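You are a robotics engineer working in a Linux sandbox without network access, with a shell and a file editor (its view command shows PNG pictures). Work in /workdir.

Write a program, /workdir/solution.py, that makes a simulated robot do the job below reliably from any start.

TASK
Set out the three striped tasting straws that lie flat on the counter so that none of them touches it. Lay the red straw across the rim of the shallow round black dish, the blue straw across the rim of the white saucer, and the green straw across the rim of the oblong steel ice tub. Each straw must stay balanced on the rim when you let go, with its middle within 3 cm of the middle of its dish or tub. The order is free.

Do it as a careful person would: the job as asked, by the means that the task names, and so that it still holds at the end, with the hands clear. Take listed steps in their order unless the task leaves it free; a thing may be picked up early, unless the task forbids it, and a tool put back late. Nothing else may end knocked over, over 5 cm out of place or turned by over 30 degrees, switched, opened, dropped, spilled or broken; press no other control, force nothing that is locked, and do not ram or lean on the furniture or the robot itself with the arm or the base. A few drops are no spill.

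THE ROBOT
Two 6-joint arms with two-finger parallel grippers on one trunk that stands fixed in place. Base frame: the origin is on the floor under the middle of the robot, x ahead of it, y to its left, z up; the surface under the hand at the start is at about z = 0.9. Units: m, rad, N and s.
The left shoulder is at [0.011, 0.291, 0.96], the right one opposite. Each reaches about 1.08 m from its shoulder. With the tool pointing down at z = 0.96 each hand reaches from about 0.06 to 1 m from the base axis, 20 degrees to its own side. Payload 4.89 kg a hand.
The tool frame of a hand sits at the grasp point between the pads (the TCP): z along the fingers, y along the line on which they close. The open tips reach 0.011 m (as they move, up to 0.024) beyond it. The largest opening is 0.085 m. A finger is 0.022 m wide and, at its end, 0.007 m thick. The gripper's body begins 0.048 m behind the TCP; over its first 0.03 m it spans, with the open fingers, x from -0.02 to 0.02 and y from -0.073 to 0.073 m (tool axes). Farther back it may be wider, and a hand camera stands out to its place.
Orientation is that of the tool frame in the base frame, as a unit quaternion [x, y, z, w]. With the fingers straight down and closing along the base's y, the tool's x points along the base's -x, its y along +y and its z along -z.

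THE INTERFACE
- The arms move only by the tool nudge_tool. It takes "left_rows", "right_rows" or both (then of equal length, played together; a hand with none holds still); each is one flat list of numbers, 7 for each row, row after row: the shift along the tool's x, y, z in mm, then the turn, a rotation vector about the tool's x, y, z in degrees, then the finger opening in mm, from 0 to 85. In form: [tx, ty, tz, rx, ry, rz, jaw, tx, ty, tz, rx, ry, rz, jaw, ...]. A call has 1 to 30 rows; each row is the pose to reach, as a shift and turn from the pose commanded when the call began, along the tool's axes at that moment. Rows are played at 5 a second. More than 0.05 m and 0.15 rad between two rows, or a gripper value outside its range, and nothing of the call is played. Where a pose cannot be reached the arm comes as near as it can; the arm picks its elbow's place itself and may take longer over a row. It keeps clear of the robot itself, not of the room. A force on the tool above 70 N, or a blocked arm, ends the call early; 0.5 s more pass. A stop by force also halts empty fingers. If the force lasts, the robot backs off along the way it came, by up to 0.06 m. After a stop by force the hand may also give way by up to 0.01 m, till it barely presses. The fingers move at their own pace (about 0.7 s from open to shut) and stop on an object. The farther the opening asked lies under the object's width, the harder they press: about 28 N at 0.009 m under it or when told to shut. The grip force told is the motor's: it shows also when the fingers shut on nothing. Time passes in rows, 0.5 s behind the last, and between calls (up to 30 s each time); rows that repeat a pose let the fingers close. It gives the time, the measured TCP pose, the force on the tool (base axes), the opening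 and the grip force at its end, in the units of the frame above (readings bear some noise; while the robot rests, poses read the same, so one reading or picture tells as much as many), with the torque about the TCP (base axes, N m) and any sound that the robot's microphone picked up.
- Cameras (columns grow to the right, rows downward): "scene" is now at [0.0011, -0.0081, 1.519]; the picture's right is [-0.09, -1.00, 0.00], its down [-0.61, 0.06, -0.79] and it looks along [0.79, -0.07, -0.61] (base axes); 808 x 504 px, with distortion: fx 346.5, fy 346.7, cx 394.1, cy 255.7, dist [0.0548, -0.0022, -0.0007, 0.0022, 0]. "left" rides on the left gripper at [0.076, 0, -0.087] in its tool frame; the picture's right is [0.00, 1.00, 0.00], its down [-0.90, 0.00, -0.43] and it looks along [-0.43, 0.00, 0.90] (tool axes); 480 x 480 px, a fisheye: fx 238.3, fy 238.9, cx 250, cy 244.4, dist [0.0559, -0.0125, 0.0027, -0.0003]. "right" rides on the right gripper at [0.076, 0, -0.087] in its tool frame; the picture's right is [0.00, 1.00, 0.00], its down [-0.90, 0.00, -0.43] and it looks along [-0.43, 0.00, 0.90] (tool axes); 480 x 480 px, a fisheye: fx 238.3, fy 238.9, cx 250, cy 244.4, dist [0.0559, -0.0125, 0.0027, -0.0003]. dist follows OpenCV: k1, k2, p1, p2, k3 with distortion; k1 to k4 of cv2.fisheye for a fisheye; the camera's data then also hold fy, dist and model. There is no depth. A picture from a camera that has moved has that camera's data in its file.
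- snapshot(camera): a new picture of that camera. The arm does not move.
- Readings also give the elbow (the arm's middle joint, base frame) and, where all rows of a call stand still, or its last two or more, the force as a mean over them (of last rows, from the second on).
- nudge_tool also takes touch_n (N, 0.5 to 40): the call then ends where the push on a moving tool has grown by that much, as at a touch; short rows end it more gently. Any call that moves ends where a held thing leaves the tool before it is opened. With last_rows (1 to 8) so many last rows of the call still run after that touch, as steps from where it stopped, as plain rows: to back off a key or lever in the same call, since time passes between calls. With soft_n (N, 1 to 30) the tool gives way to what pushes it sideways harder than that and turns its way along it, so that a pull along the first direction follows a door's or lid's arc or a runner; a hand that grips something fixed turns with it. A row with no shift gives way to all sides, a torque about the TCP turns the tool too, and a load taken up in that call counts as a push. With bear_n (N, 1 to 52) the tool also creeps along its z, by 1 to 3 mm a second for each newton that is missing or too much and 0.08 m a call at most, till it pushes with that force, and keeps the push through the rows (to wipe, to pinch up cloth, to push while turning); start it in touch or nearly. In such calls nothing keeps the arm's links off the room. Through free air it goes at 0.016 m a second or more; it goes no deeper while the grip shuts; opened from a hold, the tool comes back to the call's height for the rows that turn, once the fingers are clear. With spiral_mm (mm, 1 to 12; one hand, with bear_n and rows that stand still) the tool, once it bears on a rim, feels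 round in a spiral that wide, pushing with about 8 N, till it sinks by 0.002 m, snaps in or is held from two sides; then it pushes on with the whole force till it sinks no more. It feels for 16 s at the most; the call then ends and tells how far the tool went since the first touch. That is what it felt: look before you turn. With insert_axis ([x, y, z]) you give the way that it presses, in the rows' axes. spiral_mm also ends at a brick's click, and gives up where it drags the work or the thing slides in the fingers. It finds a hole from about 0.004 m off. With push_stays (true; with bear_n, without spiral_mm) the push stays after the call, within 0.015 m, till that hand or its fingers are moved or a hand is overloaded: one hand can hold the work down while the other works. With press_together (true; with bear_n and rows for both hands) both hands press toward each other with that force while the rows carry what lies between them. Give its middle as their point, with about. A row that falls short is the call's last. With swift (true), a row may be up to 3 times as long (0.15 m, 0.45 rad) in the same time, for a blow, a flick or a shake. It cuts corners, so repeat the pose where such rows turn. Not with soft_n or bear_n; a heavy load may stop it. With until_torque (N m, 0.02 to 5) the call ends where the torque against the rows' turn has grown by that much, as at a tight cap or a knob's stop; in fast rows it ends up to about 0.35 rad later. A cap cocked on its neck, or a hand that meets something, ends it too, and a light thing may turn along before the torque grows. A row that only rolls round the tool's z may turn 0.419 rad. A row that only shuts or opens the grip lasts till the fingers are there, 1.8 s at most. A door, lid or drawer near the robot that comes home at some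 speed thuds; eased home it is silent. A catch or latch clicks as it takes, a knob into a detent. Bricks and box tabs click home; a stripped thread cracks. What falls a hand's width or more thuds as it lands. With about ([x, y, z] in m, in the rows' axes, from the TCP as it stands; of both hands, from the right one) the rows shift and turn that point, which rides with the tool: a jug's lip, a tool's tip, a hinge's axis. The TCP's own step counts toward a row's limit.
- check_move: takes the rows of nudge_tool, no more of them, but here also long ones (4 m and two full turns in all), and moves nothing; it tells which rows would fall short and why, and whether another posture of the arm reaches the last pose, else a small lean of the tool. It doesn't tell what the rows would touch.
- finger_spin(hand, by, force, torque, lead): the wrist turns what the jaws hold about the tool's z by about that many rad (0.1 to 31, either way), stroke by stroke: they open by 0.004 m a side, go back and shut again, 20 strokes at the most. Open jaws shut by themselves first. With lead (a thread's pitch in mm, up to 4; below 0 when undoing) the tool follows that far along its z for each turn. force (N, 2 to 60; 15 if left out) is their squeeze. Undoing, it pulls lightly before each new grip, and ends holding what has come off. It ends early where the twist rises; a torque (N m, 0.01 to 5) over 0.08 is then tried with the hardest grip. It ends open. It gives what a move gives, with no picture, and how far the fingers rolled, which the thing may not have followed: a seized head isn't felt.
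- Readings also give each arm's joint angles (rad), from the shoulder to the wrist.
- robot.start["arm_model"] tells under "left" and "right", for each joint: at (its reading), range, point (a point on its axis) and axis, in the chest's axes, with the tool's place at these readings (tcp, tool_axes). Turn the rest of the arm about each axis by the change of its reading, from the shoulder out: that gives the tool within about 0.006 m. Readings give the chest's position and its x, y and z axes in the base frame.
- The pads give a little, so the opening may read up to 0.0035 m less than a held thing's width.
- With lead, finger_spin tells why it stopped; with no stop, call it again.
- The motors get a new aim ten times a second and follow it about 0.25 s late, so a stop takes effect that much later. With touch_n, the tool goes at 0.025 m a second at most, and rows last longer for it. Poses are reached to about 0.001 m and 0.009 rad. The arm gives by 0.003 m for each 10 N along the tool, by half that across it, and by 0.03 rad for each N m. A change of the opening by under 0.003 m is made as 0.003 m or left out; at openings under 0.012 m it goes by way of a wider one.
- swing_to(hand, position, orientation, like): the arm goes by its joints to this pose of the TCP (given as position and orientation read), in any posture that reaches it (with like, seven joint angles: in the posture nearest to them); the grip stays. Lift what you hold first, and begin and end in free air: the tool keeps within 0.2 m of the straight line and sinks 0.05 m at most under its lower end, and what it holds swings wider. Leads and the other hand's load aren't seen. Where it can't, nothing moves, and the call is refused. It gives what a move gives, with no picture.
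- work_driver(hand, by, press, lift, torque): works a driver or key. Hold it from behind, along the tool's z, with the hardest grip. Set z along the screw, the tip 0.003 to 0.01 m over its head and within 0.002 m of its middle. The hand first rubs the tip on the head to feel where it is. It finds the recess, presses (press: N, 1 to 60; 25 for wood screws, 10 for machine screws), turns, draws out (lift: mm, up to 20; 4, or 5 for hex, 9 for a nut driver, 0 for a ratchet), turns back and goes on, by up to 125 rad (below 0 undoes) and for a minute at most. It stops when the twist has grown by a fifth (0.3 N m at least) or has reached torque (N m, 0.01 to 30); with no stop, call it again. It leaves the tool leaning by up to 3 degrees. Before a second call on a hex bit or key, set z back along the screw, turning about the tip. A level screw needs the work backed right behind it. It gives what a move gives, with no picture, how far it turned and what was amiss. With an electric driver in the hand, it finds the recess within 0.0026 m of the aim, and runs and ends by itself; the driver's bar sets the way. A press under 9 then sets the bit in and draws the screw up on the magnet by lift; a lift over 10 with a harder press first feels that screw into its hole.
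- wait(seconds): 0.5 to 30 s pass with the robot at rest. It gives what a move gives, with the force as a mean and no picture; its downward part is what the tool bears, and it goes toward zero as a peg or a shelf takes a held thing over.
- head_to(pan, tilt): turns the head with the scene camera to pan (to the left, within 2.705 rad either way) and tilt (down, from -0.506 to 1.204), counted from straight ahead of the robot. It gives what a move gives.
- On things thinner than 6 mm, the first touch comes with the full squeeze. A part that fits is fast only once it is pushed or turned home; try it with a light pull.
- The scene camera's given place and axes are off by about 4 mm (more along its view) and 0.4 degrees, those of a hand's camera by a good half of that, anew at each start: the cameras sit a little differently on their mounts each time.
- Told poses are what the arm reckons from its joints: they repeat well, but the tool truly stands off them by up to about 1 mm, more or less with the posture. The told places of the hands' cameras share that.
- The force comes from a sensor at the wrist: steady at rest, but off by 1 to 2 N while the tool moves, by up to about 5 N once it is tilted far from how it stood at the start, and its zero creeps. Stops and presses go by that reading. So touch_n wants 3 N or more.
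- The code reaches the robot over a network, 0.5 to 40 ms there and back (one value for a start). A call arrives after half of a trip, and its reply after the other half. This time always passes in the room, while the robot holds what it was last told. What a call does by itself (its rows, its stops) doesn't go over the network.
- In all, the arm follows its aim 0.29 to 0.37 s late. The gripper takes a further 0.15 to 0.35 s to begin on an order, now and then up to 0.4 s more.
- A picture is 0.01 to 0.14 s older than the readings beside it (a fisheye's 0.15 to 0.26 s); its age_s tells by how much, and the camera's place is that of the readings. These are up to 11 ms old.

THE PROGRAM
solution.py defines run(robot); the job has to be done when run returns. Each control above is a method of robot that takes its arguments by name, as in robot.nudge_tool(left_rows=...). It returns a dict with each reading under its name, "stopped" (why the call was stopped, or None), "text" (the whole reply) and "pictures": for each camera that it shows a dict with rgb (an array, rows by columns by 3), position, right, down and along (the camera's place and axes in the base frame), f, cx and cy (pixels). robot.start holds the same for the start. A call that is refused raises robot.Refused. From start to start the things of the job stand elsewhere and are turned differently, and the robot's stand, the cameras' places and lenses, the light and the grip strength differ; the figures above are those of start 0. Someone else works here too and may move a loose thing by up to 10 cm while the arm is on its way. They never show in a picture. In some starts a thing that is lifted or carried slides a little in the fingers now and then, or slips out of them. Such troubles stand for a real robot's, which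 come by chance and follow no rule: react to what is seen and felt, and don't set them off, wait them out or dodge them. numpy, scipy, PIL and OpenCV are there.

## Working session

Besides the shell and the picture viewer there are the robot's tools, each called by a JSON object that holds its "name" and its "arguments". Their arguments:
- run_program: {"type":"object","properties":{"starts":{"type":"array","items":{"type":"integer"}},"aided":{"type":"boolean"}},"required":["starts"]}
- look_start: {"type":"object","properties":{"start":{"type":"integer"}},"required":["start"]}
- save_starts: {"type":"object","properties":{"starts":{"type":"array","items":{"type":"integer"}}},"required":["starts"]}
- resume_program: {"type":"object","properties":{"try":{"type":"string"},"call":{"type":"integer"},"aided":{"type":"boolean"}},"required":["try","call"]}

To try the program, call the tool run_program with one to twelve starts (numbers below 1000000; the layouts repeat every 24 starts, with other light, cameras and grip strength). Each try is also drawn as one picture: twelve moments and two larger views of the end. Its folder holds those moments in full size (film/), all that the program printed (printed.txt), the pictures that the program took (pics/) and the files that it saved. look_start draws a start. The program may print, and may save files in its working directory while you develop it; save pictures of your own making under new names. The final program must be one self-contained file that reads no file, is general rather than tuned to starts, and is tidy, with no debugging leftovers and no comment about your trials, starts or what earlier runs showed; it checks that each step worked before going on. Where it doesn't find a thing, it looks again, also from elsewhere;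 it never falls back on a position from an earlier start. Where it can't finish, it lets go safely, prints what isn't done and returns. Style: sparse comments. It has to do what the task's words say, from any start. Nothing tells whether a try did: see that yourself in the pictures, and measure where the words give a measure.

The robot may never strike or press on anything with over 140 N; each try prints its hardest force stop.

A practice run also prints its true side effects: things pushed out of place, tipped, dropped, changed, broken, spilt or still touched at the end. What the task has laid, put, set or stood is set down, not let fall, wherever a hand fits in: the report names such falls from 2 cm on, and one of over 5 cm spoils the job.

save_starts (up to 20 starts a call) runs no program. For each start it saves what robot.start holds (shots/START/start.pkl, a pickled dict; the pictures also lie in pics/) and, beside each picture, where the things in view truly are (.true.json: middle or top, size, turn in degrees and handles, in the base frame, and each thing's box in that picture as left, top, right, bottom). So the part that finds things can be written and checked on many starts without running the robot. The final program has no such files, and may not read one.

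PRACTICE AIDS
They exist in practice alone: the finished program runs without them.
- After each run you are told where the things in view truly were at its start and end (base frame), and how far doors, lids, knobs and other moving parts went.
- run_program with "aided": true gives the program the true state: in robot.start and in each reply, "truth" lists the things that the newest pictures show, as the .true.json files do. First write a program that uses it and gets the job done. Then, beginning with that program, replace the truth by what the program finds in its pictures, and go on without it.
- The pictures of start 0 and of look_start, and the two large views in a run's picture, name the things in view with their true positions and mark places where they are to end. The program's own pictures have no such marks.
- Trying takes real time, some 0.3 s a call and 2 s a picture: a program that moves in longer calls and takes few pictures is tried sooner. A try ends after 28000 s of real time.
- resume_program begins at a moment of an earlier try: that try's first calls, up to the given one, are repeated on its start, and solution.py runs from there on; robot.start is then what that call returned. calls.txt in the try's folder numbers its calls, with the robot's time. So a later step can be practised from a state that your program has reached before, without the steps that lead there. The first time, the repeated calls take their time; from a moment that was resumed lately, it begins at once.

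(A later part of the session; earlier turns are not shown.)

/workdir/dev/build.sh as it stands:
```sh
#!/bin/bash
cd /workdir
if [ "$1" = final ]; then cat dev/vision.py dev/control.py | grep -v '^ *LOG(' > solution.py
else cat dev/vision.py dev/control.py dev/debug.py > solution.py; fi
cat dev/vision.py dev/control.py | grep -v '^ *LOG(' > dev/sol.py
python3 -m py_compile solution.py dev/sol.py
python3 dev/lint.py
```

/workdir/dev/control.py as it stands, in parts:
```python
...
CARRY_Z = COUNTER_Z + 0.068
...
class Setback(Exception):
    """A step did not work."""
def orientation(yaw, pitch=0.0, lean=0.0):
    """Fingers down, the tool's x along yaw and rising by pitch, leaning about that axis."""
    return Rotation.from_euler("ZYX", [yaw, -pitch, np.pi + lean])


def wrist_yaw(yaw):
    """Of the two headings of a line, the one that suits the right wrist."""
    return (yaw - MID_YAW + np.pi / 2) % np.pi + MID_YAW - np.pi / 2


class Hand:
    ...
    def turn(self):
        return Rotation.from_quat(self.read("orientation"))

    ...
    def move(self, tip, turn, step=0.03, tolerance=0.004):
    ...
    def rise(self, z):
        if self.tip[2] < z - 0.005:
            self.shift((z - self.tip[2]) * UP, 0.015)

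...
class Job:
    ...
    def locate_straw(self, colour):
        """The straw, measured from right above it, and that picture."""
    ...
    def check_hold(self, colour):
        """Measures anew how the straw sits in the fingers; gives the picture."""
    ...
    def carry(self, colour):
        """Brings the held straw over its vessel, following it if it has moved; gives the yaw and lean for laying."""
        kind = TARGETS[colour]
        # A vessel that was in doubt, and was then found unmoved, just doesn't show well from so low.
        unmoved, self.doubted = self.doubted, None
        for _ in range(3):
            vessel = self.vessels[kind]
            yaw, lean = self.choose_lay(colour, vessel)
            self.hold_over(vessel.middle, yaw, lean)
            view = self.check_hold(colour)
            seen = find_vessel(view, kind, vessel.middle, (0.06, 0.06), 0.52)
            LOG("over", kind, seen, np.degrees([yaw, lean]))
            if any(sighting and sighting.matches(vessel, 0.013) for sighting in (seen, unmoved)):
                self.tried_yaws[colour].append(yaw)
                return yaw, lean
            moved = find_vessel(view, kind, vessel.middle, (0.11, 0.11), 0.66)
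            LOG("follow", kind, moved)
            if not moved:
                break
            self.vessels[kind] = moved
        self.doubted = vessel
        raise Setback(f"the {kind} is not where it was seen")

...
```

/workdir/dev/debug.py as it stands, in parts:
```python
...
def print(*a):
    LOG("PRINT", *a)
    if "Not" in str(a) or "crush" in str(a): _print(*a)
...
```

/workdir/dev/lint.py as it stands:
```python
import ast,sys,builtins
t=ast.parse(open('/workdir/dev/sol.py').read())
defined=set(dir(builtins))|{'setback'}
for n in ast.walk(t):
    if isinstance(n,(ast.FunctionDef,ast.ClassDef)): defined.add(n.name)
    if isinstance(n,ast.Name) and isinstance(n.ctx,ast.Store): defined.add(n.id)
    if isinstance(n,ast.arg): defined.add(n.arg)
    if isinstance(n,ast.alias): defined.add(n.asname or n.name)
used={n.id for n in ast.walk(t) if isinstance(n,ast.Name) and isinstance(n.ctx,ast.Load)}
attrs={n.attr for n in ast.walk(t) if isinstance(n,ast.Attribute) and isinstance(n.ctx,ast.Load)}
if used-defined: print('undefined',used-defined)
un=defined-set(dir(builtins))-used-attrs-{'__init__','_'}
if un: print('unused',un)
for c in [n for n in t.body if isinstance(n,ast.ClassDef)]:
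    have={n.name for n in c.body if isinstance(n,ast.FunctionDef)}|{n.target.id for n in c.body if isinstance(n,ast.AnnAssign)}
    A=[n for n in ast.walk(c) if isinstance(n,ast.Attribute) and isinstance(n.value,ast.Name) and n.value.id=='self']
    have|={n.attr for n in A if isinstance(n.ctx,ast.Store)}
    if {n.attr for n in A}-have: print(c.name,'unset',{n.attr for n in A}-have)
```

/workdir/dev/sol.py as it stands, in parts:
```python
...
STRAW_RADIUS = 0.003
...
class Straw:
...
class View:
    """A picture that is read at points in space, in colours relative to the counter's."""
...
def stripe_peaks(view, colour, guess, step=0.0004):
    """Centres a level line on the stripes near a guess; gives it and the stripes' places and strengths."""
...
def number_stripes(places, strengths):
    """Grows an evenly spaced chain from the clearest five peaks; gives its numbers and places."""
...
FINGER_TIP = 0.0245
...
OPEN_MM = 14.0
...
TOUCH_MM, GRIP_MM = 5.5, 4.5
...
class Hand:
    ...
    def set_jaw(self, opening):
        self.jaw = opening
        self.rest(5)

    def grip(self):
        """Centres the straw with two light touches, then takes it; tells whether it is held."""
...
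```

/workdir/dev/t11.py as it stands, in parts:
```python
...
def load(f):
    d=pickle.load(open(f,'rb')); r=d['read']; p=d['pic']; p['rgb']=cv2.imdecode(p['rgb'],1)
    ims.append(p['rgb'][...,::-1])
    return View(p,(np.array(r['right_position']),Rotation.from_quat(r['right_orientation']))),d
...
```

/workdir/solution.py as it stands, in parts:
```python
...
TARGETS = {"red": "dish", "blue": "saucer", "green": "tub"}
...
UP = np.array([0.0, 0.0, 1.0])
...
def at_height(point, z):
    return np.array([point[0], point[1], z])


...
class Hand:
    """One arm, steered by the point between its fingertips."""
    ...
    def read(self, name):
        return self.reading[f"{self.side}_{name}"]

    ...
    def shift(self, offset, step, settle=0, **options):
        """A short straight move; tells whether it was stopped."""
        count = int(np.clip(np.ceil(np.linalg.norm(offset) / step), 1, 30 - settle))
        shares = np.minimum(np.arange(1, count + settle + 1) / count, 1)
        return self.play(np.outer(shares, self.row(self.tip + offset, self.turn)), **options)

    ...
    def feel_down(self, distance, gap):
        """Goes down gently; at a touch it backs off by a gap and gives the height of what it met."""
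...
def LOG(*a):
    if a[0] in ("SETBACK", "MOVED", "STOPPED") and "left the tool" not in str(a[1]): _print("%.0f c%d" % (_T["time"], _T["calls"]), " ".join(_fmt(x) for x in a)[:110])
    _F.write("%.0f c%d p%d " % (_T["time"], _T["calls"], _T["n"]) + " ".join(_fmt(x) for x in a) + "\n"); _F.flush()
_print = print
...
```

{"name": "run_program", "arguments": {"starts": [11,13,19], "aided": true}}

```text
start 11: the program ran to its end; ended at 292 s after 153 calls; force stops 0; side effects: none; picture: runs/026_start11/film.png
truly, at the start (base frame, m): paper straw middle [0.484, -0.117, 0.903], turned -90.0 degrees; rimming dish middle [0.831, 0.069, 0.913], turned -163.0 degrees; paper straw middle [0.512, -0.132, 0.903], turned -90.0 degrees; saucer middle [0.757, -0.261, 0.91], turned 134.0 degrees; paper straw middle [0.592, -0.268, 0.903], turned -90.0 degrees; ice tub middle [0.523, 0.143, 0.925], turned 153.0 degrees; sponge middle [0.61, -0.45, 0.916]; ice cube middle [0.475, 0.145, 0.917], turned 141.0 degrees; ice cube middle [0.514, 0.125, 0.917], turned 156.0 degrees; ice cube middle [0.493, 0.181, 0.917], turned 139.0 degrees; ice cube middle [0.532, 0.161, 0.917], turned 163.0 degrees; ice cube middle [0.553, 0.105, 0.917], turned 161.0 degrees; ice cube middle [0.571, 0.141, 0.917], turned 153.0 degrees; kitchen scale tare button middle [0.764, -0.565, 0.919], slid to -0.0 (shut 0.0, open 0.002); coaster middle [0.6, -0.63, 0.909], turned -70.0 degrees; coaster middle [0.6, -0.63, 0.903], turned -90.0 degrees
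truly, at the end (base frame, m): paper straw middle [0.485, -0.117, 0.903], turned -90.0 degrees; rimming dish middle [0.831, 0.069, 0.913], turned -163.0 degrees; paper straw middle [0.512, -0.132, 0.903], turned -90.0 degrees; saucer middle [0.757, -0.261, 0.91], turned 134.0 degrees; paper straw middle [0.592, -0.268, 0.903], turned -90.0 degrees; ice tub middle [0.523, 0.143, 0.925], turned 153.0 degrees; ice cube middle [0.553, 0.105, 0.917], turned 161.0 degrees; top counter drawer middle [0.647, -0.081, 0.761], slid to 0.0 (shut 0.0, open 0.4); ice cube middle [0.514, 0.125, 0.917], turned 156.0 degrees; ice cube middle [0.475, 0.145, 0.917], turned 141.0 degrees; ice cube middle [0.571, 0.141, 0.917], turned 153.0 degrees; ice cube middle [0.532, 0.161, 0.917], turned 163.0 degrees; ice cube middle [0.493, 0.181, 0.917], turned 139.0 degrees; stemless glass middle [0.566, 0.82, 0.959], turned -43.0 degrees; sponge middle [0.61, -0.45, 0.916]; stemless glass middle [0.638, 0.737, 0.959], turned -168.0 degrees
truly, parts that move: kitchen scale tare button slides from 0 (shut) to 2 (open) mm: -0 at the start, -0 to -0 on the way, -0 at the end; top counter drawer slides from 0 (shut) to 400 (open) mm: 0 at the start, 0 to 0 on the way, 0 at the end

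start 13: the program ran to its end; ended at 352 s after 174 calls; force stops 0; side effects: none; picture: runs/026_start13/film.png
truly, at the start (base frame, m): paper straw middle [0.504, -0.057, 0.903], turned -90.0 degrees; rimming dish middle [0.777, -0.008, 0.913], turned -22.0 degrees; paper straw middle [0.626, -0.036, 0.903], turned -90.0 degrees; saucer middle [0.682, -0.288, 0.91], turned -179.0 degrees; paper straw middle [0.525, -0.246, 0.903], turned -90.0 degrees; ice tub middle [0.576, 0.179, 0.925], turned 7.0 degrees; sponge middle [0.61, -0.5, 0.916]; ice cube middle [0.535, 0.154, 0.917], turned 7.0 degrees; ice cube middle [0.53, 0.194, 0.917], turned 15.0 degrees; ice cube middle [0.578, 0.159, 0.917], turned 17.0 degrees; ice cube middle [0.574, 0.199, 0.917], turned 10.0 degrees; ice cube middle [0.622, 0.164, 0.917], turned -7.0 degrees; ice cube middle [0.617, 0.204, 0.917], turned -6.0 degrees; kitchen scale tare button middle [0.764, -0.615, 0.919], slid to -0.0 (shut 0.0, open 0.002); sugar sachet middle [0.72, 0.165, 0.939]; sweetener sachet middle [0.728, 0.165, 0.94]
truly, at the end (base frame, m): paper straw middle [0.504, -0.057, 0.903], turned -90.0 degrees; rimming dish middle [0.777, -0.008, 0.913], turned -22.0 degrees; paper straw middle [0.626, -0.036, 0.903], turned -90.0 degrees; saucer middle [0.682, -0.288, 0.91], turned -179.0 degrees; paper straw middle [0.525, -0.246, 0.903], turned -90.0 degrees; ice tub middle [0.576, 0.179, 0.925], turned 7.0 degrees; ice cube middle [0.535, 0.154, 0.917], turned 7.0 degrees; top counter drawer middle [0.647, -0.131, 0.761], slid to 0.0 (shut 0.0, open 0.4); ice cube middle [0.578, 0.159, 0.917], turned 17.0 degrees; ice cube middle [0.622, 0.164, 0.917], turned -7.0 degrees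; ice cube middle [0.53, 0.194, 0.917], turned 15.0 degrees; ice cube middle [0.574, 0.199, 0.917], turned 10.0 degrees; ice cube middle [0.617, 0.204, 0.917], turned -6.0 degrees; sugar sachet middle [0.72, 0.165, 0.939]; sweetener sachet middle [0.728, 0.165, 0.94]; stemless glass middle [0.566, 0.77, 0.959], turned -43.0 degrees
truly, parts that move: kitchen scale tare button slides from 0 (shut) to 2 (open) mm: -0 at the start, -0 to -0 on the way, -0 at the end; top counter drawer slides from 0 (shut) to 400 (open) mm: 0 at the start, 0 to 0 on the way, 0 at the end

start 19: the program ran to its end; ended at 328 s after 167 calls; force stops 0; side effects: none; picture: runs/026_start19/film.png
truly, at the start (base frame, m): paper straw middle [0.517, -0.167, 0.903], turned -90.0 degrees; rimming dish middle [0.809, 0.003, 0.913], turned 145.0 degrees; paper straw middle [0.487, -0.088, 0.903], turned -90.0 degrees; saucer middle [0.679, -0.25, 0.91], turned 48.0 degrees; paper straw middle [0.555, 0.059, 0.903], turned -90.0 degrees; ice tub middle [0.491, 0.258, 0.925], turned 131.0 degrees; ice cube middle [0.505, 0.212, 0.917], turned 139.0 degrees; ice cube middle [0.535, 0.238, 0.917], turned 131.0 degrees; ice cube middle [0.476, 0.245, 0.917], turned 134.0 degrees; ice cube middle [0.506, 0.271, 0.917], turned 142.0 degrees; sugar sachet middle [0.67, 0.215, 0.939]; sweetener sachet middle [0.678, 0.215, 0.94]; ice cube middle [0.447, 0.278, 0.917], turned 119.0 degrees; ice cube middle [0.477, 0.304, 0.917], turned 117.0 degrees; sugar sachet middle [0.669, 0.262, 0.936]; sugar sachet middle [0.678, 0.262, 0.936]
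truly, at the end (base frame, m): paper straw middle [0.517, -0.167, 0.903], turned -90.0 degrees; rimming dish middle [0.809, 0.003, 0.913], turned 145.0 degrees; paper straw middle [0.487, -0.088, 0.903], turned -90.0 degrees; saucer middle [0.679, -0.25, 0.91], turned 48.0 degrees; paper straw middle [0.555, 0.059, 0.903], turned -90.0 degrees; ice tub middle [0.491, 0.258, 0.925], turned 131.0 degrees; top counter drawer middle [0.597, -0.081, 0.761], slid to 0.0 (shut 0.0, open 0.4); sponge middle [0.56, -0.45, 0.916]; stemless glass middle [0.516, 0.82, 0.959], turned -43.0 degrees; stemless glass middle [0.593, 0.651, 0.959], turned 67.0 degrees; stemless glass middle [0.588, 0.737, 0.959], turned -168.0 degrees; stemless glass middle [0.59, 0.56, 0.959], turned -58.0 degrees; stemless glass middle [0.6, 0.832, 0.959], turned 4.0 degrees; ice cube middle [0.505, 0.212, 0.917], turned 139.0 degrees; stemless glass middle [0.595, 0.473, 0.959], turned 177.0 degrees; stemless glass middle [0.676, 0.654, 0.959], turned 114.0 degrees
truly, parts that move: top counter drawer slides from 0 (shut) to 400 (open) mm: 0 at the start, 0 to 0 on the way, 0 at the end; kitchen scale tare button slides from 0 (shut) to 2 (open) mm: -0 at the start, -0 to -0 on the way, -0 at the end
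```

```bash
cd /workdir; paste <(grep PHASE runs/026_start11/log.txt | cut -d' ' -f5- | awk '{printf "%-62s\n",substr($0,1,62)}') <(grep PHASE runs/026_start13/log.txt | cut -d' ' -f6- | awk '{printf "%-56s\n",substr($0,1,56)}') <(grep PHASE runs/026_start19/log.txt | cut -d' ' -f6- | cut -c1-56)
```

```text
12.0: 12.2>6.1/0 | 14.1>6.1/0                                 	12.0>5.9/0 | 14.0>5.9/0                                 	12.1>5.9/0 | 14.0>5.9/0
12.2: 12.2>6.5/0 | 14.1>6.1/0                                 	12.0>5.9/0 | 14.0>5.9/0                                 	12.1>5.9/0 | 14.0>5.9/0
12.4: 12.2>6.1/0 | 14.4>5.7/2 14.1>6.1/0                      	12.0>5.9/0 | 14.0>5.6/0 13.7>5.6/1 14.0>5.9/0           	12.1>5.9/0 | 14.0>5.5/0 13.7>5.5/1 14.0>5.9/0
12.6: 12.2>6.5/0 | 14.1>6.1/0                                 	12.9>5.9/0 | 14.0>5.9/0                                 	12.9>5.9/0 | 14.0>5.9/0
12.8: 12.9>6.1/0 | 14.4>5.7/2 14.1>6.1/0                      	12.9>5.9/0 | 14.0>5.6/0 13.7>5.6/0 14.0>5.9/0           	13.3>6.2/0 | 14.0>5.9/0
13.0: 13.3>6.5/0 | 14.1>6.1/0                                 	12.9>5.9/0 | 14.0>5.9/0                                 	12.9>5.9/0 | 14.4>5.5/2 14.0>5.9/0
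13.2: 12.9>6.1/0 | 14.4>5.7/1 14.1>6.1/0                      	12.9>5.9/0 | 14.0>5.6/0 13.7>5.6/0 14.0>5.9/0           	12.9>5.9/0 | 14.0>5.9/0
13.4: 13.3>6.5/0 | 14.1>6.1/0                                 	14.0>5.9/0 | 14.0>5.9/0                                 	14.0>5.9/0 | 14.0>5.9/0
13.6: 14.1>6.1/0 | 14.4>5.7/2 14.1>6.1/0                      	14.0>5.9/0 | 14.0>5.6/0 13.7>5.6/0 14.0>5.9/0           	14.0>5.9/0 | 14.0>5.5/0 13.7>5.5/1 14.0>5.9/0
13.8: 14.1>6.5/0 | 14.1>6.1/0                                 	14.0>5.9/0 | 14.0>5.9/0                                 	14.0>5.9/0 | 14.0>5.9/0
14.0: 14.1>6.1/0 | 14.4>5.7/2 14.1>6.1/0                      	14.0>5.9/0 | 14.0>5.6/0 13.7>5.6/0 14.0>5.9/0           	14.0>5.5/0 | 14.0>5.9/0
14.2: 14.1>6.5/0 | 14.1>6.1/0                                 	14.0>5.9/0 | 14.0>5.9/0                                 	14.0>5.9/0 | 13.7>5.5/1 14.0>5.9/0
14.4: 14.1>6.1/0 | 14.4>5.7/2 14.1>6.1/0                      	14.0>5.9/0 | 14.0>5.6/0 13.7>5.6/0 14.0>5.9/0           	14.8>5.5/0 | 14.0>5.9/0
14.6: 15.2>6.5/0 | 14.1>6.1/0                                 	14.8>5.9/0 | 14.0>5.9/0                                 	14.8>5.9/0 | 13.7>5.5/0 14.0>5.9/0
14.8: 14.8>6.1/0 | 14.4>5.7/2 14.1>6.1/0                      	14.8>5.9/0 | 14.0>5.6/0 13.7>5.6/1 14.0>5.9/0           	14.8>5.9/0 | 14.0>5.5/0 13.7>5.5/0 14.0>5.9/0
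15.0: 15.2>6.5/0 | 14.1>6.1/0                                 	14.8>5.9/0 | 14.0>5.9/0                                 	14.8>5.9/0 | 14.0>5.9/0
15.2: 14.8>6.1/0 | 14.4>5.7/2 14.1>6.1/0                      	14.8>5.9/0 | 14.0>5.6/0 13.7>5.6/0 14.0>5.9/0           	14.8>5.9/0 | 13.7>5.5/0 13.7>5.5/1 14.0>5.9/0
15.4: 15.2>6.5/0 | 14.1>6.1/0                                 	14.8>5.9/0 | 14.0>5.9/0                                 	14.8>5.9/0 | 14.0>5.9/0
15.6: 16.0>6.1/0 | 14.4>5.7/2 14.1>6.1/0                      	16.0>5.9/0 | 14.0>5.6/0 13.7>5.6/1 14.0>5.9/0           	16.0>5.9/0 | 14.0>5.9/0
15.8: 16.0>6.5/0 | 14.1>6.1/0                                 	16.0>5.9/0 | 14.0>5.9/0                                 	16.0>5.9/0 | 14.0>5.5/0 13.7>5.5/1 14.0>5.9/0
16.0: 16.0>6.1/0 | 14.4>5.7/2 14.1>6.1/0                      	16.0>5.9/0 | 14.0>5.6/0 13.7>5.6/0 14.0>5.9/0           	16.0>5.9/0 | 14.0>5.5/0 13.7>5.5/0 13.7>5.5/2 14.0>5.9/0
16.2: 16.0>6.5/0 | 14.1>6.1/0                                 	16.0>5.9/0 | 14.0>5.9/0                                 	16.0>5.5/0 | 14.0>5.9/0
16.4: 16.0>6.1/0 | 14.4>5.7/2 14.1>6.1/0                      	16.0>5.9/0 | 14.0>5.6/0 13.7>5.6/0 14.0>5.9/0           	16.0>5.9/0 | 13.7>5.5/1 14.0>5.9/0
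16.6: 16.0>6.5/0 | 14.1>6.1/0                                 	16.8>5.9/0 | 14.0>5.9/0                                 	16.8>5.9/0 | 14.0>5.9/0
16.8: 16.7>6.1/0 | 14.4>5.7/2 14.1>6.1/0                      	16.8>5.9/0 | 14.0>5.6/0 13.7>5.6/0 14.0>5.9/0           	16.8>5.9/0 | 14.0>5.9/0
17.0: 17.1>6.5/0 | 14.1>6.1/0                                 	16.8>5.9/0 | 14.0>5.9/0                                 	16.8>5.9/0 | 14.0>5.5/0 13.7>5.5/0 14.0>5.9/0
```

```bash
cd /workdir; cat > dev/exp_phase.py <<'EOF'

def _grip(self):
    rng = np.random.default_rng(1)
    seq = []
    def jaw(j):
        self.jaw = j; self.reading = self.robot.nudge_tool(right_rows=[0, 0, 0, 0, 0, 0, float(j)] * 5)
        w, f = self.width, self.read("grasp_force")
        if j < 14: seq.append("%s%.0f%s" % ("G" if j < 5 else "", w * 10, "/%.0f" % f if f > 1 else ""))
        elif abs(w - 14.05) > 0.2: seq.append("+" if w > 14 else "-")
        return w, f
    def firm(tag):
        w, f = jaw(4.5); jaw(14); LOG("PHASE", tag, *seq); seq.clear()
        if f > 12: _print("crushed", tag); raise SystemExit
    for n in range(16):
        if n % 2:
            self.shift(0.012 * UP, 0.004)
            for _ in range(rng.integers(1, 4)): jaw(rng.uniform(4, 6)); jaw(14)
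            seq.clear(); seq.append("air")
            self.shift(-0.008 * UP, 0.004); self.feel_down(0.01, 0.0002)
        late = False
        for _ in range(12):
            w, f = jaw(5.5); jaw(14)
            was, late = late, f > 1 or w < 5.8
            if was and not late: break
        firm("rule")
    for k in (0, 0, 0, 1, 1, 1, 2, 2, 2, 3, 3, 4, 4, 5, 5, 6, 6, 7, 7):
        for _ in range(k): jaw(5.5); jaw(14)
        firm("k%d" % k)
    raise SystemExit
Hand.grip = _grip
EOF
dev/build.sh; cat dev/exp_phase.py >> solution.py
```

```text
(no output)
```

{"name": "run_program", "arguments": {"starts": [4,6,9,11,18], "aided": true}}

```text
start 4: the program ran to its end; ended at 952 s after 490 calls; force stops 0; side effects: glass of straws straw9 broken; picture: runs/027_start4/film.png
truly, at the start (base frame, m): paper straw middle [0.548, -0.149, 0.903], turned -90.0 degrees; rimming dish middle [0.798, 0.077, 0.913], turned -66.0 degrees; paper straw middle [0.608, -0.09, 0.903], turned -90.0 degrees; saucer middle [0.75, -0.128, 0.91], turned 107.0 degrees; paper straw middle [0.492, 0.104, 0.903], turned -90.0 degrees; ice tub middle [0.591, 0.223, 0.925], turned -60.0 degrees; ice cube middle [0.552, 0.251, 0.917], turned -61.0 degrees; ice cube middle [0.574, 0.213, 0.917], turned -50.0 degrees; ice cube middle [0.587, 0.271, 0.917], turned -52.0 degrees; ice cube middle [0.608, 0.233, 0.917], turned -57.0 degrees; ice cube middle [0.595, 0.175, 0.917], turned -74.0 degrees; ice cube middle [0.63, 0.195, 0.917], turned -73.0 degrees; sugar sachet middle [0.72, 0.265, 0.939]; sweetener sachet middle [0.728, 0.265, 0.94]; sugar sachet middle [0.719, 0.312, 0.936]; sugar sachet middle [0.727, 0.312, 0.936]
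truly, at the end (base frame, m): paper straw middle [0.548, -0.149, 0.903], turned -91.0 degrees; rimming dish middle [0.798, 0.077, 0.913], turned -66.0 degrees; paper straw middle [0.608, -0.09, 0.903], turned -90.0 degrees; saucer middle [0.75, -0.128, 0.91], turned 107.0 degrees; paper straw middle [0.492, 0.104, 0.903], turned -90.0 degrees; ice tub middle [0.591, 0.223, 0.925], turned -60.0 degrees; top counter drawer middle [0.647, -0.031, 0.761], slid to 0.0 (shut 0.0, open 0.4); sponge middle [0.61, -0.4, 0.916]; ice cube middle [0.595, 0.175, 0.917], turned -74.0 degrees; ice cube middle [0.63, 0.195, 0.917], turned -73.0 degrees; ice cube middle [0.574, 0.213, 0.917], turned -50.0 degrees; stemless glass middle [0.566, 0.87, 0.959], turned -43.0 degrees; stemless glass middle [0.642, 0.702, 0.959], turned 67.0 degrees; stemless glass middle [0.64, 0.61, 0.959], turned -58.0 degrees; stemless glass middle [0.638, 0.787, 0.959], turned -168.0 degrees; ice cube middle [0.608, 0.233, 0.917], turned -57.0 degrees
truly, parts that move: kitchen scale tare button slides from 0 (shut) to 2 (open) mm: -0 at the start, -0 to -0 on the way, -0 at the end; top counter drawer slides from 0 (shut) to 400 (open) mm: 0 at the start, 0 to 0 on the way, 0 at the end
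crushed k7

start 6: the program ran to its end; ended at 939 s after 481 calls; force stops 0; side effects: none; picture: runs/027_start6/film.png
truly, at the start (base frame, m): paper straw middle [0.498, -0.128, 0.903], turned -90.0 degrees; rimming dish middle [0.851, -0.009, 0.913], turned -88.0 degrees; paper straw middle [0.577, -0.131, 0.903], turned -90.0 degrees; saucer middle [0.808, -0.319, 0.91], turned -69.0 degrees; paper straw middle [0.631, -0.118, 0.903], turned -90.0 degrees; ice tub middle [0.58, 0.108, 0.925], turned 71.0 degrees; sponge middle [0.61, -0.5, 0.916]; ice cube middle [0.561, 0.114, 0.917], turned 75.0 degrees; ice cube middle [0.547, 0.073, 0.917], turned 80.0 degrees; ice cube middle [0.575, 0.156, 0.917], turned 59.0 degrees; ice cube middle [0.599, 0.102, 0.917], turned 82.0 degrees; ice cube middle [0.585, 0.06, 0.917], turned 72.0 degrees; kitchen scale tare button middle [0.764, -0.615, 0.919], slid to -0.0 (shut 0.0, open 0.002); ice cube middle [0.613, 0.143, 0.917], turned 58.0 degrees; coaster middle [0.6, -0.68, 0.909], turned -70.0 degrees; coaster middle [0.6, -0.68, 0.903], turned -90.0 degrees
truly, at the end (base frame, m): paper straw middle [0.499, -0.128, 0.903], turned -91.0 degrees; rimming dish middle [0.851, -0.009, 0.913], turned -88.0 degrees; paper straw middle [0.577, -0.131, 0.903], turned -90.0 degrees; saucer middle [0.808, -0.319, 0.91], turned -69.0 degrees; paper straw middle [0.631, -0.118, 0.903], turned -90.0 degrees; ice tub middle [0.58, 0.108, 0.925], turned 71.0 degrees; ice cube middle [0.547, 0.073, 0.917], turned 80.0 degrees; ice cube middle [0.585, 0.06, 0.917], turned 72.0 degrees; top counter drawer middle [0.647, -0.131, 0.761], slid to 0.0 (shut 0.0, open 0.4); ice cube middle [0.561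, 0.114, 0.917], turned 75.0 degrees; ice cube middle [0.599, 0.102, 0.917], turned 82.0 degrees; ice cube middle [0.575, 0.156, 0.917], turned 59.0 degrees; ice cube middle [0.613, 0.143, 0.917], turned 58.0 degrees; stemless glass middle [0.566, 0.77, 0.959], turned -43.0 degrees; sugar sachet middle [0.72, 0.165, 0.939]; stemless glass middle [0.638, 0.687, 0.959], turned -168.0 degrees
truly, parts that move: kitchen scale tare button slides from 0 (shut) to 2 (open) mm: -0 at the start, -0 to -0 on the way, -0 at the end; top counter drawer slides from 0 (shut) to 400 (open) mm: 0 at the start, 0 to 0 on the way, 0 at the end

start 9: the program ran to its end; ended at 969 s after 493 calls; force stops 0; side effects: none; picture: runs/027_start9/film.png
truly, at the start (base frame, m): paper straw middle [0.484, -0.156, 0.903], turned -90.0 degrees; rimming dish middle [0.775, -0.099, 0.913], turned 81.0 degrees; paper straw middle [0.556, -0.248, 0.903], turned -90.0 degrees; saucer middle [0.886, -0.316, 0.91], turned -18.0 degrees; paper straw middle [0.574, -0.205, 0.903], turned -90.0 degrees; ice tub middle [0.578, 0.159, 0.925], turned 1.0 degrees; ice cube middle [0.535, 0.138, 0.917], turned 1.0 degrees; ice cube middle [0.578, 0.139, 0.917], turned 12.0 degrees; ice cube middle [0.534, 0.178, 0.917], turned 9.0 degrees; ice cube middle [0.578, 0.179, 0.917], turned 5.0 degrees; ice cube middle [0.622, 0.14, 0.917], turned -13.0 degrees; ice cube middle [0.621, 0.18, 0.917], turned -11.0 degrees; sugar sachet middle [0.72, 0.165, 0.939]; sweetener sachet middle [0.728, 0.165, 0.94]; sugar sachet middle [0.719, 0.212, 0.936]; sugar sachet middle [0.727, 0.212, 0.936]
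truly, at the end (base frame, m): paper straw middle [0.484, -0.156, 0.903], turned -90.0 degrees; rimming dish middle [0.775, -0.099, 0.913], turned 81.0 degrees; paper straw middle [0.554, -0.248, 0.903], turned -90.0 degrees; saucer middle [0.886, -0.316, 0.91], turned -18.0 degrees; paper straw middle [0.574, -0.205, 0.903], turned -90.0 degrees; ice tub middle [0.578, 0.159, 0.925], turned 1.0 degrees; top counter drawer middle [0.647, -0.131, 0.761], slid to 0.0 (shut 0.0, open 0.4); sponge middle [0.61, -0.5, 0.916]; stemless glass middle [0.566, 0.77, 0.959], turned -43.0 degrees; stemless glass middle [0.638, 0.687, 0.959], turned -168.0 degrees; stemless glass middle [0.642, 0.602, 0.959], turned 67.0 degrees; ice cube middle [0.535, 0.138, 0.917], turned 1.0 degrees; ice cube middle [0.578, 0.139, 0.917], turned 12.0 degrees; ice cube middle [0.622, 0.14, 0.917], turned -13.0 degrees; stemless glass middle [0.65, 0.782, 0.959], turned 4.0 degrees; stemless glass middle [0.64, 0.51, 0.959], turned -58.0 degrees
truly, parts that move: kitchen scale tare button slides from 0 (shut) to 2 (open) mm: -0 at the start, -0 to -0 on the way, -0 at the end; top counter drawer slides from 0 (shut) to 400 (open) mm: 0 at the start, 0 to 0 on the way, 0 at the end

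start 11: the program ran to its end; ended at 877 s after 459 calls; force stops 0; side effects: none; picture: runs/027_start11/film.png
truly, at the start (base frame, m): paper straw middle [0.484, -0.117, 0.903], turned -90.0 degrees; rimming dish middle [0.831, 0.069, 0.913], turned -163.0 degrees; paper straw middle [0.512, -0.132, 0.903], turned -90.0 degrees; saucer middle [0.757, -0.261, 0.91], turned 134.0 degrees; paper straw middle [0.592, -0.268, 0.903], turned -90.0 degrees; ice tub middle [0.523, 0.143, 0.925], turned 153.0 degrees; sponge middle [0.61, -0.45, 0.916]; ice cube middle [0.475, 0.145, 0.917], turned 141.0 degrees; ice cube middle [0.514, 0.125, 0.917], turned 156.0 degrees; ice cube middle [0.493, 0.181, 0.917], turned 139.0 degrees; ice cube middle [0.532, 0.161, 0.917], turned 163.0 degrees; ice cube middle [0.553, 0.105, 0.917], turned 161.0 degrees; ice cube middle [0.571, 0.141, 0.917], turned 153.0 degrees; kitchen scale tare button middle [0.764, -0.565, 0.919], slid to -0.0 (shut 0.0, open 0.002); coaster middle [0.6, -0.63, 0.909], turned -70.0 degrees; coaster middle [0.6, -0.63, 0.903], turned -90.0 degrees
truly, at the end (base frame, m): paper straw middle [0.483, -0.117, 0.903], turned -90.0 degrees; rimming dish middle [0.831, 0.069, 0.913], turned -163.0 degrees; paper straw middle [0.512, -0.132, 0.903], turned -90.0 degrees; saucer middle [0.757, -0.261, 0.91], turned 134.0 degrees; paper straw middle [0.592, -0.268, 0.903], turned -90.0 degrees; ice tub middle [0.523, 0.143, 0.925], turned 153.0 degrees; ice cube middle [0.553, 0.105, 0.917], turned 161.0 degrees; top counter drawer middle [0.647, -0.081, 0.761], slid to 0.0 (shut 0.0, open 0.4); ice cube middle [0.514, 0.125, 0.917], turned 156.0 degrees; ice cube middle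 [0.475, 0.145, 0.917], turned 141.0 degrees; ice cube middle [0.571, 0.141, 0.917], turned 153.0 degrees; ice cube middle [0.532, 0.161, 0.917], turned 163.0 degrees; ice cube middle [0.493, 0.181, 0.917], turned 139.0 degrees; stemless glass middle [0.566, 0.82, 0.959], turned -43.0 degrees; sponge middle [0.61, -0.45, 0.916]; stemless glass middle [0.638, 0.737, 0.959], turned -168.0 degrees
truly, parts that move: kitchen scale tare button slides from 0 (shut) to 2 (open) mm: -0 at the start, -0 to -0 on the way, -0 at the end; top counter drawer slides from 0 (shut) to 400 (open) mm: 0 at the start, 0 to 0 on the way, 0 at the end

start 18: the program ran to its end; ended at 953 s after 472 calls; force stops 0; side effects: none; picture: runs/027_start18/film.png
truly, at the start (base frame, m): paper straw middle [0.462, -0.006, 0.903], turned -90.0 degrees; rimming dish middle [0.705, 0.006, 0.913], turned -83.0 degrees; paper straw middle [0.529, 0.023, 0.903], turned -90.0 degrees; saucer middle [0.601, -0.236, 0.91], turned 16.0 degrees; paper straw middle [0.437, -0.161, 0.903], turned -90.0 degrees; ice tub middle [0.469, 0.247, 0.925], turned -90.0 degrees; ice cube middle [0.489, 0.203, 0.917], turned -103.0 degrees; ice cube middle [0.489, 0.247, 0.917], turned -87.0 degrees; ice cube middle [0.449, 0.203, 0.917], turned -104.0 degrees; sugar sachet middle [0.67, 0.215, 0.939]; ice cube middle [0.449, 0.247, 0.917], turned -80.0 degrees; sweetener sachet middle [0.678, 0.215, 0.94]; ice cube middle [0.489, 0.291, 0.917], turned -82.0 degrees; sugar sachet middle [0.669, 0.262, 0.936]; ice cube middle [0.449, 0.291, 0.917], turned -90.0 degrees; sugar sachet middle [0.678, 0.262, 0.936]
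truly, at the end (base frame, m): paper straw middle [0.462, -0.006, 0.903], turned -90.0 degrees; rimming dish middle [0.705, 0.006, 0.913], turned -83.0 degrees; paper straw middle [0.529, 0.023, 0.903], turned -90.0 degrees; saucer middle [0.601, -0.236, 0.91], turned 16.0 degrees; paper straw middle [0.437, -0.161, 0.903], turned -90.0 degrees; ice tub middle [0.469, 0.247, 0.925], turned -90.0 degrees; ice cube middle [0.449, 0.203, 0.917], turned -104.0 degrees; ice cube middle [0.489, 0.203, 0.917], turned -103.0 degrees; top counter drawer middle [0.597, -0.081, 0.761], slid to 0.0 (shut 0.0, open 0.4); ice cube middle [0.449, 0.247, 0.917], turned -80.0 degrees; ice cube middle [0.489, 0.247, 0.917], turned -87.0 degrees; ice cube middle [0.449, 0.291, 0.917], turned -90.0 degrees; ice cube middle [0.489, 0.291, 0.917], turned -82.0 degrees; sugar sachet middle [0.67, 0.215, 0.939]; sweetener sachet middle [0.678, 0.215, 0.94]; stemless glass middle [0.516, 0.82, 0.959], turned -43.0 degrees
truly, parts that move: kitchen scale tare button slides from 0 (shut) to 2 (open) mm: -0 at the start, -0 to -0 on the way, -0 at the end; top counter drawer slides from 0 (shut) to 400 (open) mm: 0 at the start, 0 to 0 on the way, 0 at the end
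```

```bash
cd /workdir; for s in 4 6 9 11 18; do echo == $s; grep PHASE runs/027_start$s/log.txt | cut -d' ' -f5- | awk '{c[$0]++; if(c[$0]==1) o[n++]=$0} END{for(i=0;i<n;i++) print c[o[i]] "x " o[i]}'; done
```

```text
== 4
1x rule 59 64 + 53/3 59 G53/6
1x rule air 59 59 59 59 64 + 53/3 59 G53/6
1x rule 59 59 59 59 59 56 59 G53/7
1x rule air 59 59 59 59 64 + 56/2 59 G53/6
1x rule 59 59 56 - 56 59 G53/6
1x rule air 59 59 59 59 59 59 56 - 56 59 G53/6
1x rule 59 59 59 59 56 59 G53/6
1x rule air 59 59 59 56 59 G53/6
2x rule 59 59 59 59 59 59 64 + 53/3 59 G53/6
1x rule air 59 59 59 59 64 + 53/4 59 G53/6
1x rule 59 59 59 59 64 + 53/4 59 G53/6
1x rule air 59 59 59 64 + 53/4 59 G53/6
1x rule air 59 59 59 59 59 59 56 59 G53/6
1x rule 59 59 59 59 59 59 64 + 56/3 59 G53/6
1x rule air 59 59 59 59 59 59 59 56 59 G53/6
2x k0 G53/6
1x k0 G53/7
3x k1 59 G53/6
3x k2 59 59 G53/6
2x k3 59 59 59 G53/6
2x k4 59 59 59 59 G53/6
2x k5 59 59 59 59 59 G53/5
2x k6 59 59 59 59 59 59 G53/5
1x k7 59 59 59 59 59 59 64 + G25/32
== 6
1x rule 59/3 59 G52/6
1x rule air 59 59 63 + 52/5 59 G52/7
1x rule 59 59 59 59 59 59 63 + 52/3 59 G52/7
3x rule air 59 59 59 63 + 52/3 59 G52/7
1x rule 59 59 59 59 59 + 52/4 59 G52/6
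2x rule air 59 63 + 52/5 59 G52/7
1x rule 59 59 59 59 59 63 + 52/4 59 G52/7
1x rule air 59 59 59 59 63 + 52/3 59 G52/7
1x rule 59 59 59 59 63 + 52/5 59 G52/7
1x rule 59 59 59 59 59 59 63 + 52/5 59 G52/7
1x rule air 59 59 59 63 + 56/3 59 G52/7
1x rule 59 59 59 59 59 59 63 + 52/3 59 G52/6
1x rule 59 59 59 59 59 + 52/5 59 G52/7
3x k0 G52/7
3x k1 59 G52/7
2x k2 59 59 G52/6
1x k2 59 59 G52/7
2x k3 59 59 59 G52/6
2x k4 59 59 59 59 G52/7
1x k5 59 59 59 59 56 G52/7
1x k5 59 59 59 59 59 + G52/5
1x k6 59 59 59 59 63 + 52/4 G52/7
1x k6 59 59 59 59 59 + 52/4 G52/7
1x k7 59 59 59 59 59 + 52/5 59 G52/6
1x k7 59 59 59 59 63 + 52/4 59 G52/7
== 9
1x rule 60 60 60 60 65 + 55/3 60 G53/6
2x rule air 60 60 60 60 65 + 53/4 60 G53/6
1x rule 60 60 60 60 60 60 55 - 55 60 G53/6
2x rule air 60 60 60 60 55 60 G53/6
1x rule 60 60 60 60 60 60 55 - 55/1 60 G53/6
2x rule 60 60 60 55 60 G53/6
1x rule air 60 60 60 60 60 60 60 65 + 53/4 60 G53/6
1x rule air 60 60 60 55 - 55/1 60 G53/6
1x rule 60 60 60 60 60 60 55 60 G53/6
1x rule air 60 60 60 55 60 G53/6
1x rule 60 60 60 55 - 55 60 G53/6
1x rule 60 60 60 60 55 - 55 60 G53/6
1x rule air 60 60 60 65 + 53/3 60 G53/6
3x k0 G53/6
3x k1 60 G53/6
3x k2 60 60 G53/6
2x k3 60 60 60 G53/6
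2x k4 60 60 60 60 G53/6
2x k5 60 60 60 60 60 G53/6
1x k6 60 60 60 60 60 60 G53/6
1x k6 60 60 60 60 60 60 G53/7
1x k7 60 60 60 60 60 60 55 - G53/7
1x k7 60 60 60 60 60 60 55 G53/6
== 11
1x rule 61/2 61 G53/3
1x rule air 61 57 - 57 - 57/1 61 G53/3
1x rule 61 61 61 65 + 57/3 61 G53/3
1x rule air 61 61 61 61 57 - 57 - 57/1 61 G53/4
4x rule 61 61 61 65 + 57/2 61 G53/3
1x rule air 61 65 + 57/2 61 G53/3
1x rule air 61 61 61 65 + 57/2 61 G53/3
1x rule 61 61 61 61 65 + 57/2 61 G53/3
1x rule air 61 65 + 57/1 61 G53/4
1x rule 61 61 61 65 + 57/1 61 G53/3
1x rule air 61 61 61 + 57/2 61 G53/3
1x rule air 61 61 61 61 61 65 + 57/2 61 G53/3
1x rule air 61 61 65 + 57/2 61 G53/4
3x k0 G53/3
3x k1 61 G53/3
2x k2 61 61 G53/3
1x k2 61 61 G53/2
1x k3 61 61 61 G53/3
1x k3 61 61 61 G53/2
1x k4 61 61 61 61 G57/3
1x k4 61 61 61 61 G57/2
1x k5 61 61 61 61 65 + G57/1
1x k5 61 61 61 61 65 + G57/2
2x k6 61 61 61 61 65 + 57/2 G53/3
1x k7 61 61 61 61 57/3 61 61 G53/3
1x k7 61 61 61 61 65 + 57/2 61 G53/4
== 18
1x rule 60 60 60 64 + 52/3 60 G52/6
2x rule air 60 60 60 60 64 + 52/3 60 G52/6
4x rule 60 60 60 56 - 56 60 G52/5
3x rule 60 60 60 56 - 56 60 G52/6
1x rule air 60 60 56 - 56 60 G52/6
1x rule air 60 60 60 56 - 56 60 G52/5
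2x rule air 60 60 60 56 - 56 60 G52/6
1x rule air 60 60 60 60 64 52/4 60 G52/6
1x rule air 60 60 60 60 64 + 52/4 60 G52/5
3x k0 G52/6
2x k1 60 G52/5
1x k1 60 G52/6
3x k2 60 60 G52/6
2x k3 60 60 60 G52/6
2x k4 60 60 60 56 - G52/6
1x k5 60 60 60 56 - 56 G52/6
1x k5 60 60 60 60 56 - G52/7
1x k6 60 60 60 56 - 56 60 G52/6
1x k6 60 60 60 56 - 56 60 G52/5
1x k7 60 60 60 60 - 56 - 56/1 60 G52/6
1x k7 60 60 60 56 - 56 60 60 G52/6
```

```bash
cd /workdir; cat > dev/ed.py <<'EOF'
import re
class Ed:
    def __init__(s,p): s.p=p; s.s=open(p).read()
    def sub(s,a,b):
        assert s.s.count(a)==1,(s.s.count(a),a); s.s=s.s.replace(a,b); open(s.p,'w').write(s.s)
    def method(s,name,new):
        m=re.search(r'    def %s\(.*?\n(?=\n    def |\n    @|\n\ndef |\n\n#)'%name,s.s,re.S); assert m,name
        s.sub(m[0],new)
EOF
python3 - <<'EOF'
import sys; sys.path.insert(0,'dev')
from ed import Ed
e=Ed('dev/control.py')
e.method('grip','''    def grip(self):
        """Centres and takes the straw; tells whether it is held."""
        # Every few closings the jaws stop late, which in a firm one crushes the paper.
        # So light touches go on until a late one is just past.
        late = False
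        for _ in range(14):
            self.set_jaw(TOUCH_MM)
            LOG("gripped", TOUCH_MM, self.push, self.read("grip_width"), self.read("grasp_force"))
            was_late, late = late, self.holding or self.width < 2000 * STRAW_RADIUS - 0.2
            if was_late and self.read("grasp_force") > 3:
                return True
            self.set_jaw(OPEN_MM)
            if was_late and not late:
                break
        self.set_jaw(GRIP_MM)
        LOG("gripped", GRIP_MM, self.push, self.read("grip_width"), self.read("grasp_force"))
        if not self.holding or self.width > 8:
            self.set_jaw(OPEN_MM)
        return self.holding
''')
EOF
cat > dev/t13.py <<'EOF'
import sys,pickle,cv2,numpy as np
sys.path.insert(0,'dev'); import sol
from sol import *
np.set_printoptions(precision=2,suppress=True,linewidth=200)
d=pickle.load(open('runs/022_start3/s010.pkl','rb')); r=d['read']; p=d['pic']; p['rgb']=cv2.imdecode(p['rgb'],1)
P=np.array(r['right_position']);R=Rotation.from_quat(r['right_orientation'])
v=View(p,(P,R),[0,0.0014,0.0007]); g=Straw(P+R.apply([0,0,FINGER_TIP-0.005]),R.apply([1,0,0]))
m,a,pl,st=stripe_peaks(v,'blue',g); print(pl*1000); print(st); n,q=number_stripes(pl,st); print(n,q*1000)
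EOF
python3 dev/t13.py
echo; echo "in-hand: measured u, score, vs commanded grip offset"; grep -h " held " runs/01[3-9]*/log.txt runs/02[0-2]*/log.txt | grep -oE " s0?[01]\.[0-9]+" | sort | uniq -c | tr '\n' ' '; echo; grep -hE "gripped 5.5" runs/0*/log.txt | awk '$8<1{print $7}' | sort | uniq -c | tr '\n' ' '
```

```text
[-100.8  -91.6  -82.4  -73.2  -63.6  -54.4  -45.2  -35.6  -26.4  -17.2   -7.6   14.8   20.    29.2   38.4   47.6   57.2   66.    75.6   87.6   96.8]
[0.14 0.17 0.17 0.2  0.28 0.32 0.25 0.22 0.17 0.13 0.06 0.03 0.14 0.16 0.19 0.2  0.22 0.21 0.23 0.21 0.21]
[-3 -2 -1  0  1  2  3  4  5  6  7 10 11 12 13 14 15 16] [-100.8  -91.6  -82.4  -73.2  -63.6  -54.4  -45.2  -35.6  -26.4  -17.2   -7.6   20.    29.2   38.4   47.6   57.2   66.    75.6]

in-hand: measured u, score, vs commanded grip offset
      3  s0.32       4  s0.36       5  s0.50      12  s0.91       9  s0.95     264  s1.00 
     10 0.0055       4 0.0056      11 0.0057     161 0.0059      39 0.0060      52 0.0061       3 0.0063       7 0.0064      11 0.0065 
```

```bash
cd /workdir; grep -B1 -E " held .* s0\.9[0-2]" runs/01[3-9]*/log.txt runs/02[0-2]*/log.txt | grep -v '^--' | sed -E 's#runs/##; s#/log.txt##' | cut -c1-125; python3 - <<'EOF'
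import glob,re,numpy as np
D=[]
for f in sorted(glob.glob('/workdir/runs/01[3-9]*/log.txt')+glob.glob('/workdir/runs/02[0-2]*/log.txt')):
    g=None
    for l in open(f):
        m=re.search(r' grip \[(.*?)\]',l)
        if m: g=np.linalg.norm([float(x) for x in m[1].split()])*1000
        m=re.search(r' held S\[.* s([\d.]+) .*?\] \[ *(\S+)',l)
        if m and g is not None and float(m[1])>.93:
            D.append(abs(abs(float(m[2]))-g)); g=abs(float(m[2]))
print(len(D),np.sort(D)[-25:].round(0))
EOF
```

```text
018_start15-176 c145 p20 INHAND [-29.1  -0.3  19. ] (0.9690 0.9780) -110.0000 32
018_start15:176 c145 p20 held S[0.834 0.036 0.9740 y-110.6 p-0.1 s0.91 e(-0 1 -0)] [-29.7522  -0.0554  -5.4942] [ 1.      0.0
018_start17-184 c151 p23 INHAND [-25.9  -0.4  20.3] (0.9230 0.9460) -109.0000 35
018_start17:184 c151 p23 held S[0.834 0.049 0.9353 y-109.2 p-4.4 s0.91 e(0 1 0)] [-26.4478  -0.4433  -4.5183] [ 1.      0.007
018_start17-194 c163 p25 INHAND [-25.3  -0.9  20.3] (0.9700 0.9950) -70.0000 30
018_start17:194 c163 p25 held S[0.833 0.049 0.9830 y-70.1 p-5.2 s0.91 e(-1 1 0)] [-26.4716   0.0778  -4.2987] [ 0.9999  0.009
018_start17-198 c166 p26 INHAND [-25.3  -0.3  20. ] (0.9280 0.9370) -70.0000 29
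018_start17:198 c166 p26 held S[0.834 0.048 0.9333 y-70.6 p-0.1 s0.91 e(-1 1 0)] [-26.1671   0.1645  -4.8235] [ 0.9999  0.010
018_start6-222 c189 p24 INHAND [-31.    0.5  19.6] (0.9200 0.9400) -110.0000 23
018_start6:222 c189 p24 held S[0.812 -0.320 0.9297 y-109.9 p-3.8 s0.91 e(-0 -0 -0)] [-30.5614   0.3872  -4.6285] [1.     0.00
018_start6-226 c193 p25 INHAND [-31.2   0.   19.9] (0.9230 0.9320) -110.0000 23
018_start6:226 c193 p25 held S[0.813 -0.322 0.9269 y-110.3 p-0.0 s0.91 e(-0 -0 -0)] [-30.6446   0.3445  -4.4568] [ 1.     -0.
021_start12-231 c193 p33 INHAND [-44.4  -0.1  24.1] (0.9640 0.9740) -90.0000 23
021_start12:231 c193 p33 held S[0.683 -0.226 0.9691 y-90.6 p0.4 s0.91 e(-0 1 0)] [-45.7801   0.0307  -0.4996] [ 0.9999  0.004
021_start12-235 c196 p34 INHAND [-44.6   0.2  23.9] (0.9230 0.9310) -90.0000 24
021_start12:235 c196 p34 held S[0.683 -0.225 0.9267 y-90.1 p-0.3 s0.91 e(-0 2 -0)] [-46.4153   0.2989  -0.2876] [ 1.      0.0
021_start6-224 c234 p28 INHAND [54.  -0.4 22.4] (0.9670 0.9750) -90.0000 23
021_start6:224 c234 p28 held S[0.812 -0.321 0.9715 y-89.9 p-0.1 s0.91 e(-1 -1 1)] [54.8075  0.6261 -2.634 ] [1.     0.0009 0.
021_start6-228 c237 p29 INHAND [53.9  0.3 21.8] (0.9230 0.9310) -90.0000 23
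021_start6:228 c237 p29 held S[0.812 -0.322 0.9270 y-90.4 p0.0 s0.91 e(-0 -1 -0)] [54.807   0.4256 -2.7011] [1.     0.0014 0.
022_start3-87 c64 p10 INHAND [-7.1  0.4 19. ] (0.9680 0.9770) -90.0000 67
022_start3:87 c64 p10 held S[0.815 -0.145 0.9731 y-90.5 p-0.2 s0.91 e(0 11 0)] [-18.3559   0.2549  -5.4725] [ 0.9999  0.008  
022_start3-91 c67 p11 INHAND [-6.9  0.6 19.7] (0.9230 0.9320) -90.0000 67
022_start3:91 c67 p11 held S[0.817 -0.162 0.9272 y-90.7 p-0.2 s0.91 e(1 12 0)] [-18.7462  -0.0648  -4.9615] [ 0.9999  0.0103 
273 [ 1.  1.  1.  1.  1.  1.  1.  1.  2.  2.  2.  2.  3.  3.  4.  4.  5.  5.
  5.  8.  9.  9.  9.  9. 13.]
```

```bash
cd /workdir; python3 - <<'EOF'
import sys; sys.path.insert(0,'dev')
from ed import Ed
e=Ed('dev/control.py')
e.sub("(0.06, 0.06), 0.52)","(0.06, 0.06), 0.42)")
EOF
cat dev/exp_drop.py
cat > dev/exp_pair.py <<'EOF'

_carry, _set_out = Job.carry, Job.set_out
_done = {}
def _prime(self, colour):
    if not _done:
        _done["primed"] = 1
        for c in TARGETS: self.locate_straw(c)
    return _set_out(self, colour)
def _beside(self, colour):
    rest = [c for c in TARGETS if c != colour and c not in self.lowered]
    if _done.get(colour, 0) >= 1 or not rest:
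        return _carry(self, colour)
    _done[colour] = 1
    rng = np.random.default_rng(int(abs(self.robot.start["right_position"][0]) * 1e4) + len(colour))
    h = self.hand; h.rise(CARRY_Z); self.check_hold(colour)
    other = self.straws[rest[-1]]
    yaw = wrist_yaw(other.yaw); turn = orientation(yaw)
    off = np.array([rng.uniform(-0.02, 0.02), rng.choice([-1, 1]) * rng.uniform(0.007, 0.011), 0])
    goal = other.middle + turn.apply(off - self.held.middle)
    h.move(at_height(goal, CARRY_Z), turn); h.move(at_height(goal, 0.908), turn, 0.01, 0.001)
    LOG("DROP", colour, off)
    h.set_jaw(OPEN_MM); h.jaw = 13.9
    raise Setback("test pair %s %s" % (colour, np.round(off * 1000)))
Job.carry, Job.set_out = _beside, _prime
EOF
dev/build.sh; cat dev/exp_pair.py >> solution.py
```

```text
_set_down = Job.set_down
_done = {}
def _bad(self, colour, place, yaw, lean):
    level = self.levelling(yaw, lean)
    if _done.get(colour, 0) >= 1:
        return _set_down(self, colour, place, yaw, lean)
    _done[colour] = _done.get(colour, 0) + 1
    rng = np.random.default_rng(int(abs(self.robot.start["right_position"][0]) * 1e4) + len(colour) + 7 * _done[colour])
    off = np.array([rng.choice([-1, 1]) * rng.uniform(0.03, 0.095), rng.uniform(-0.035, 0.035), 0])
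    turn = Rotation.from_euler("Z", rng.uniform(-0.3, 0.3)) * level
    h = self.hand
    h.move(at_height(place + turn.apply(off), h.tip[2]), turn, 0.02)
    LOG("DROP", colour, off)
    h.set_jaw(OPEN_MM); h.jaw = 13.9
    raise Setback("test drop " + colour)
Job.set_down = _bad
```

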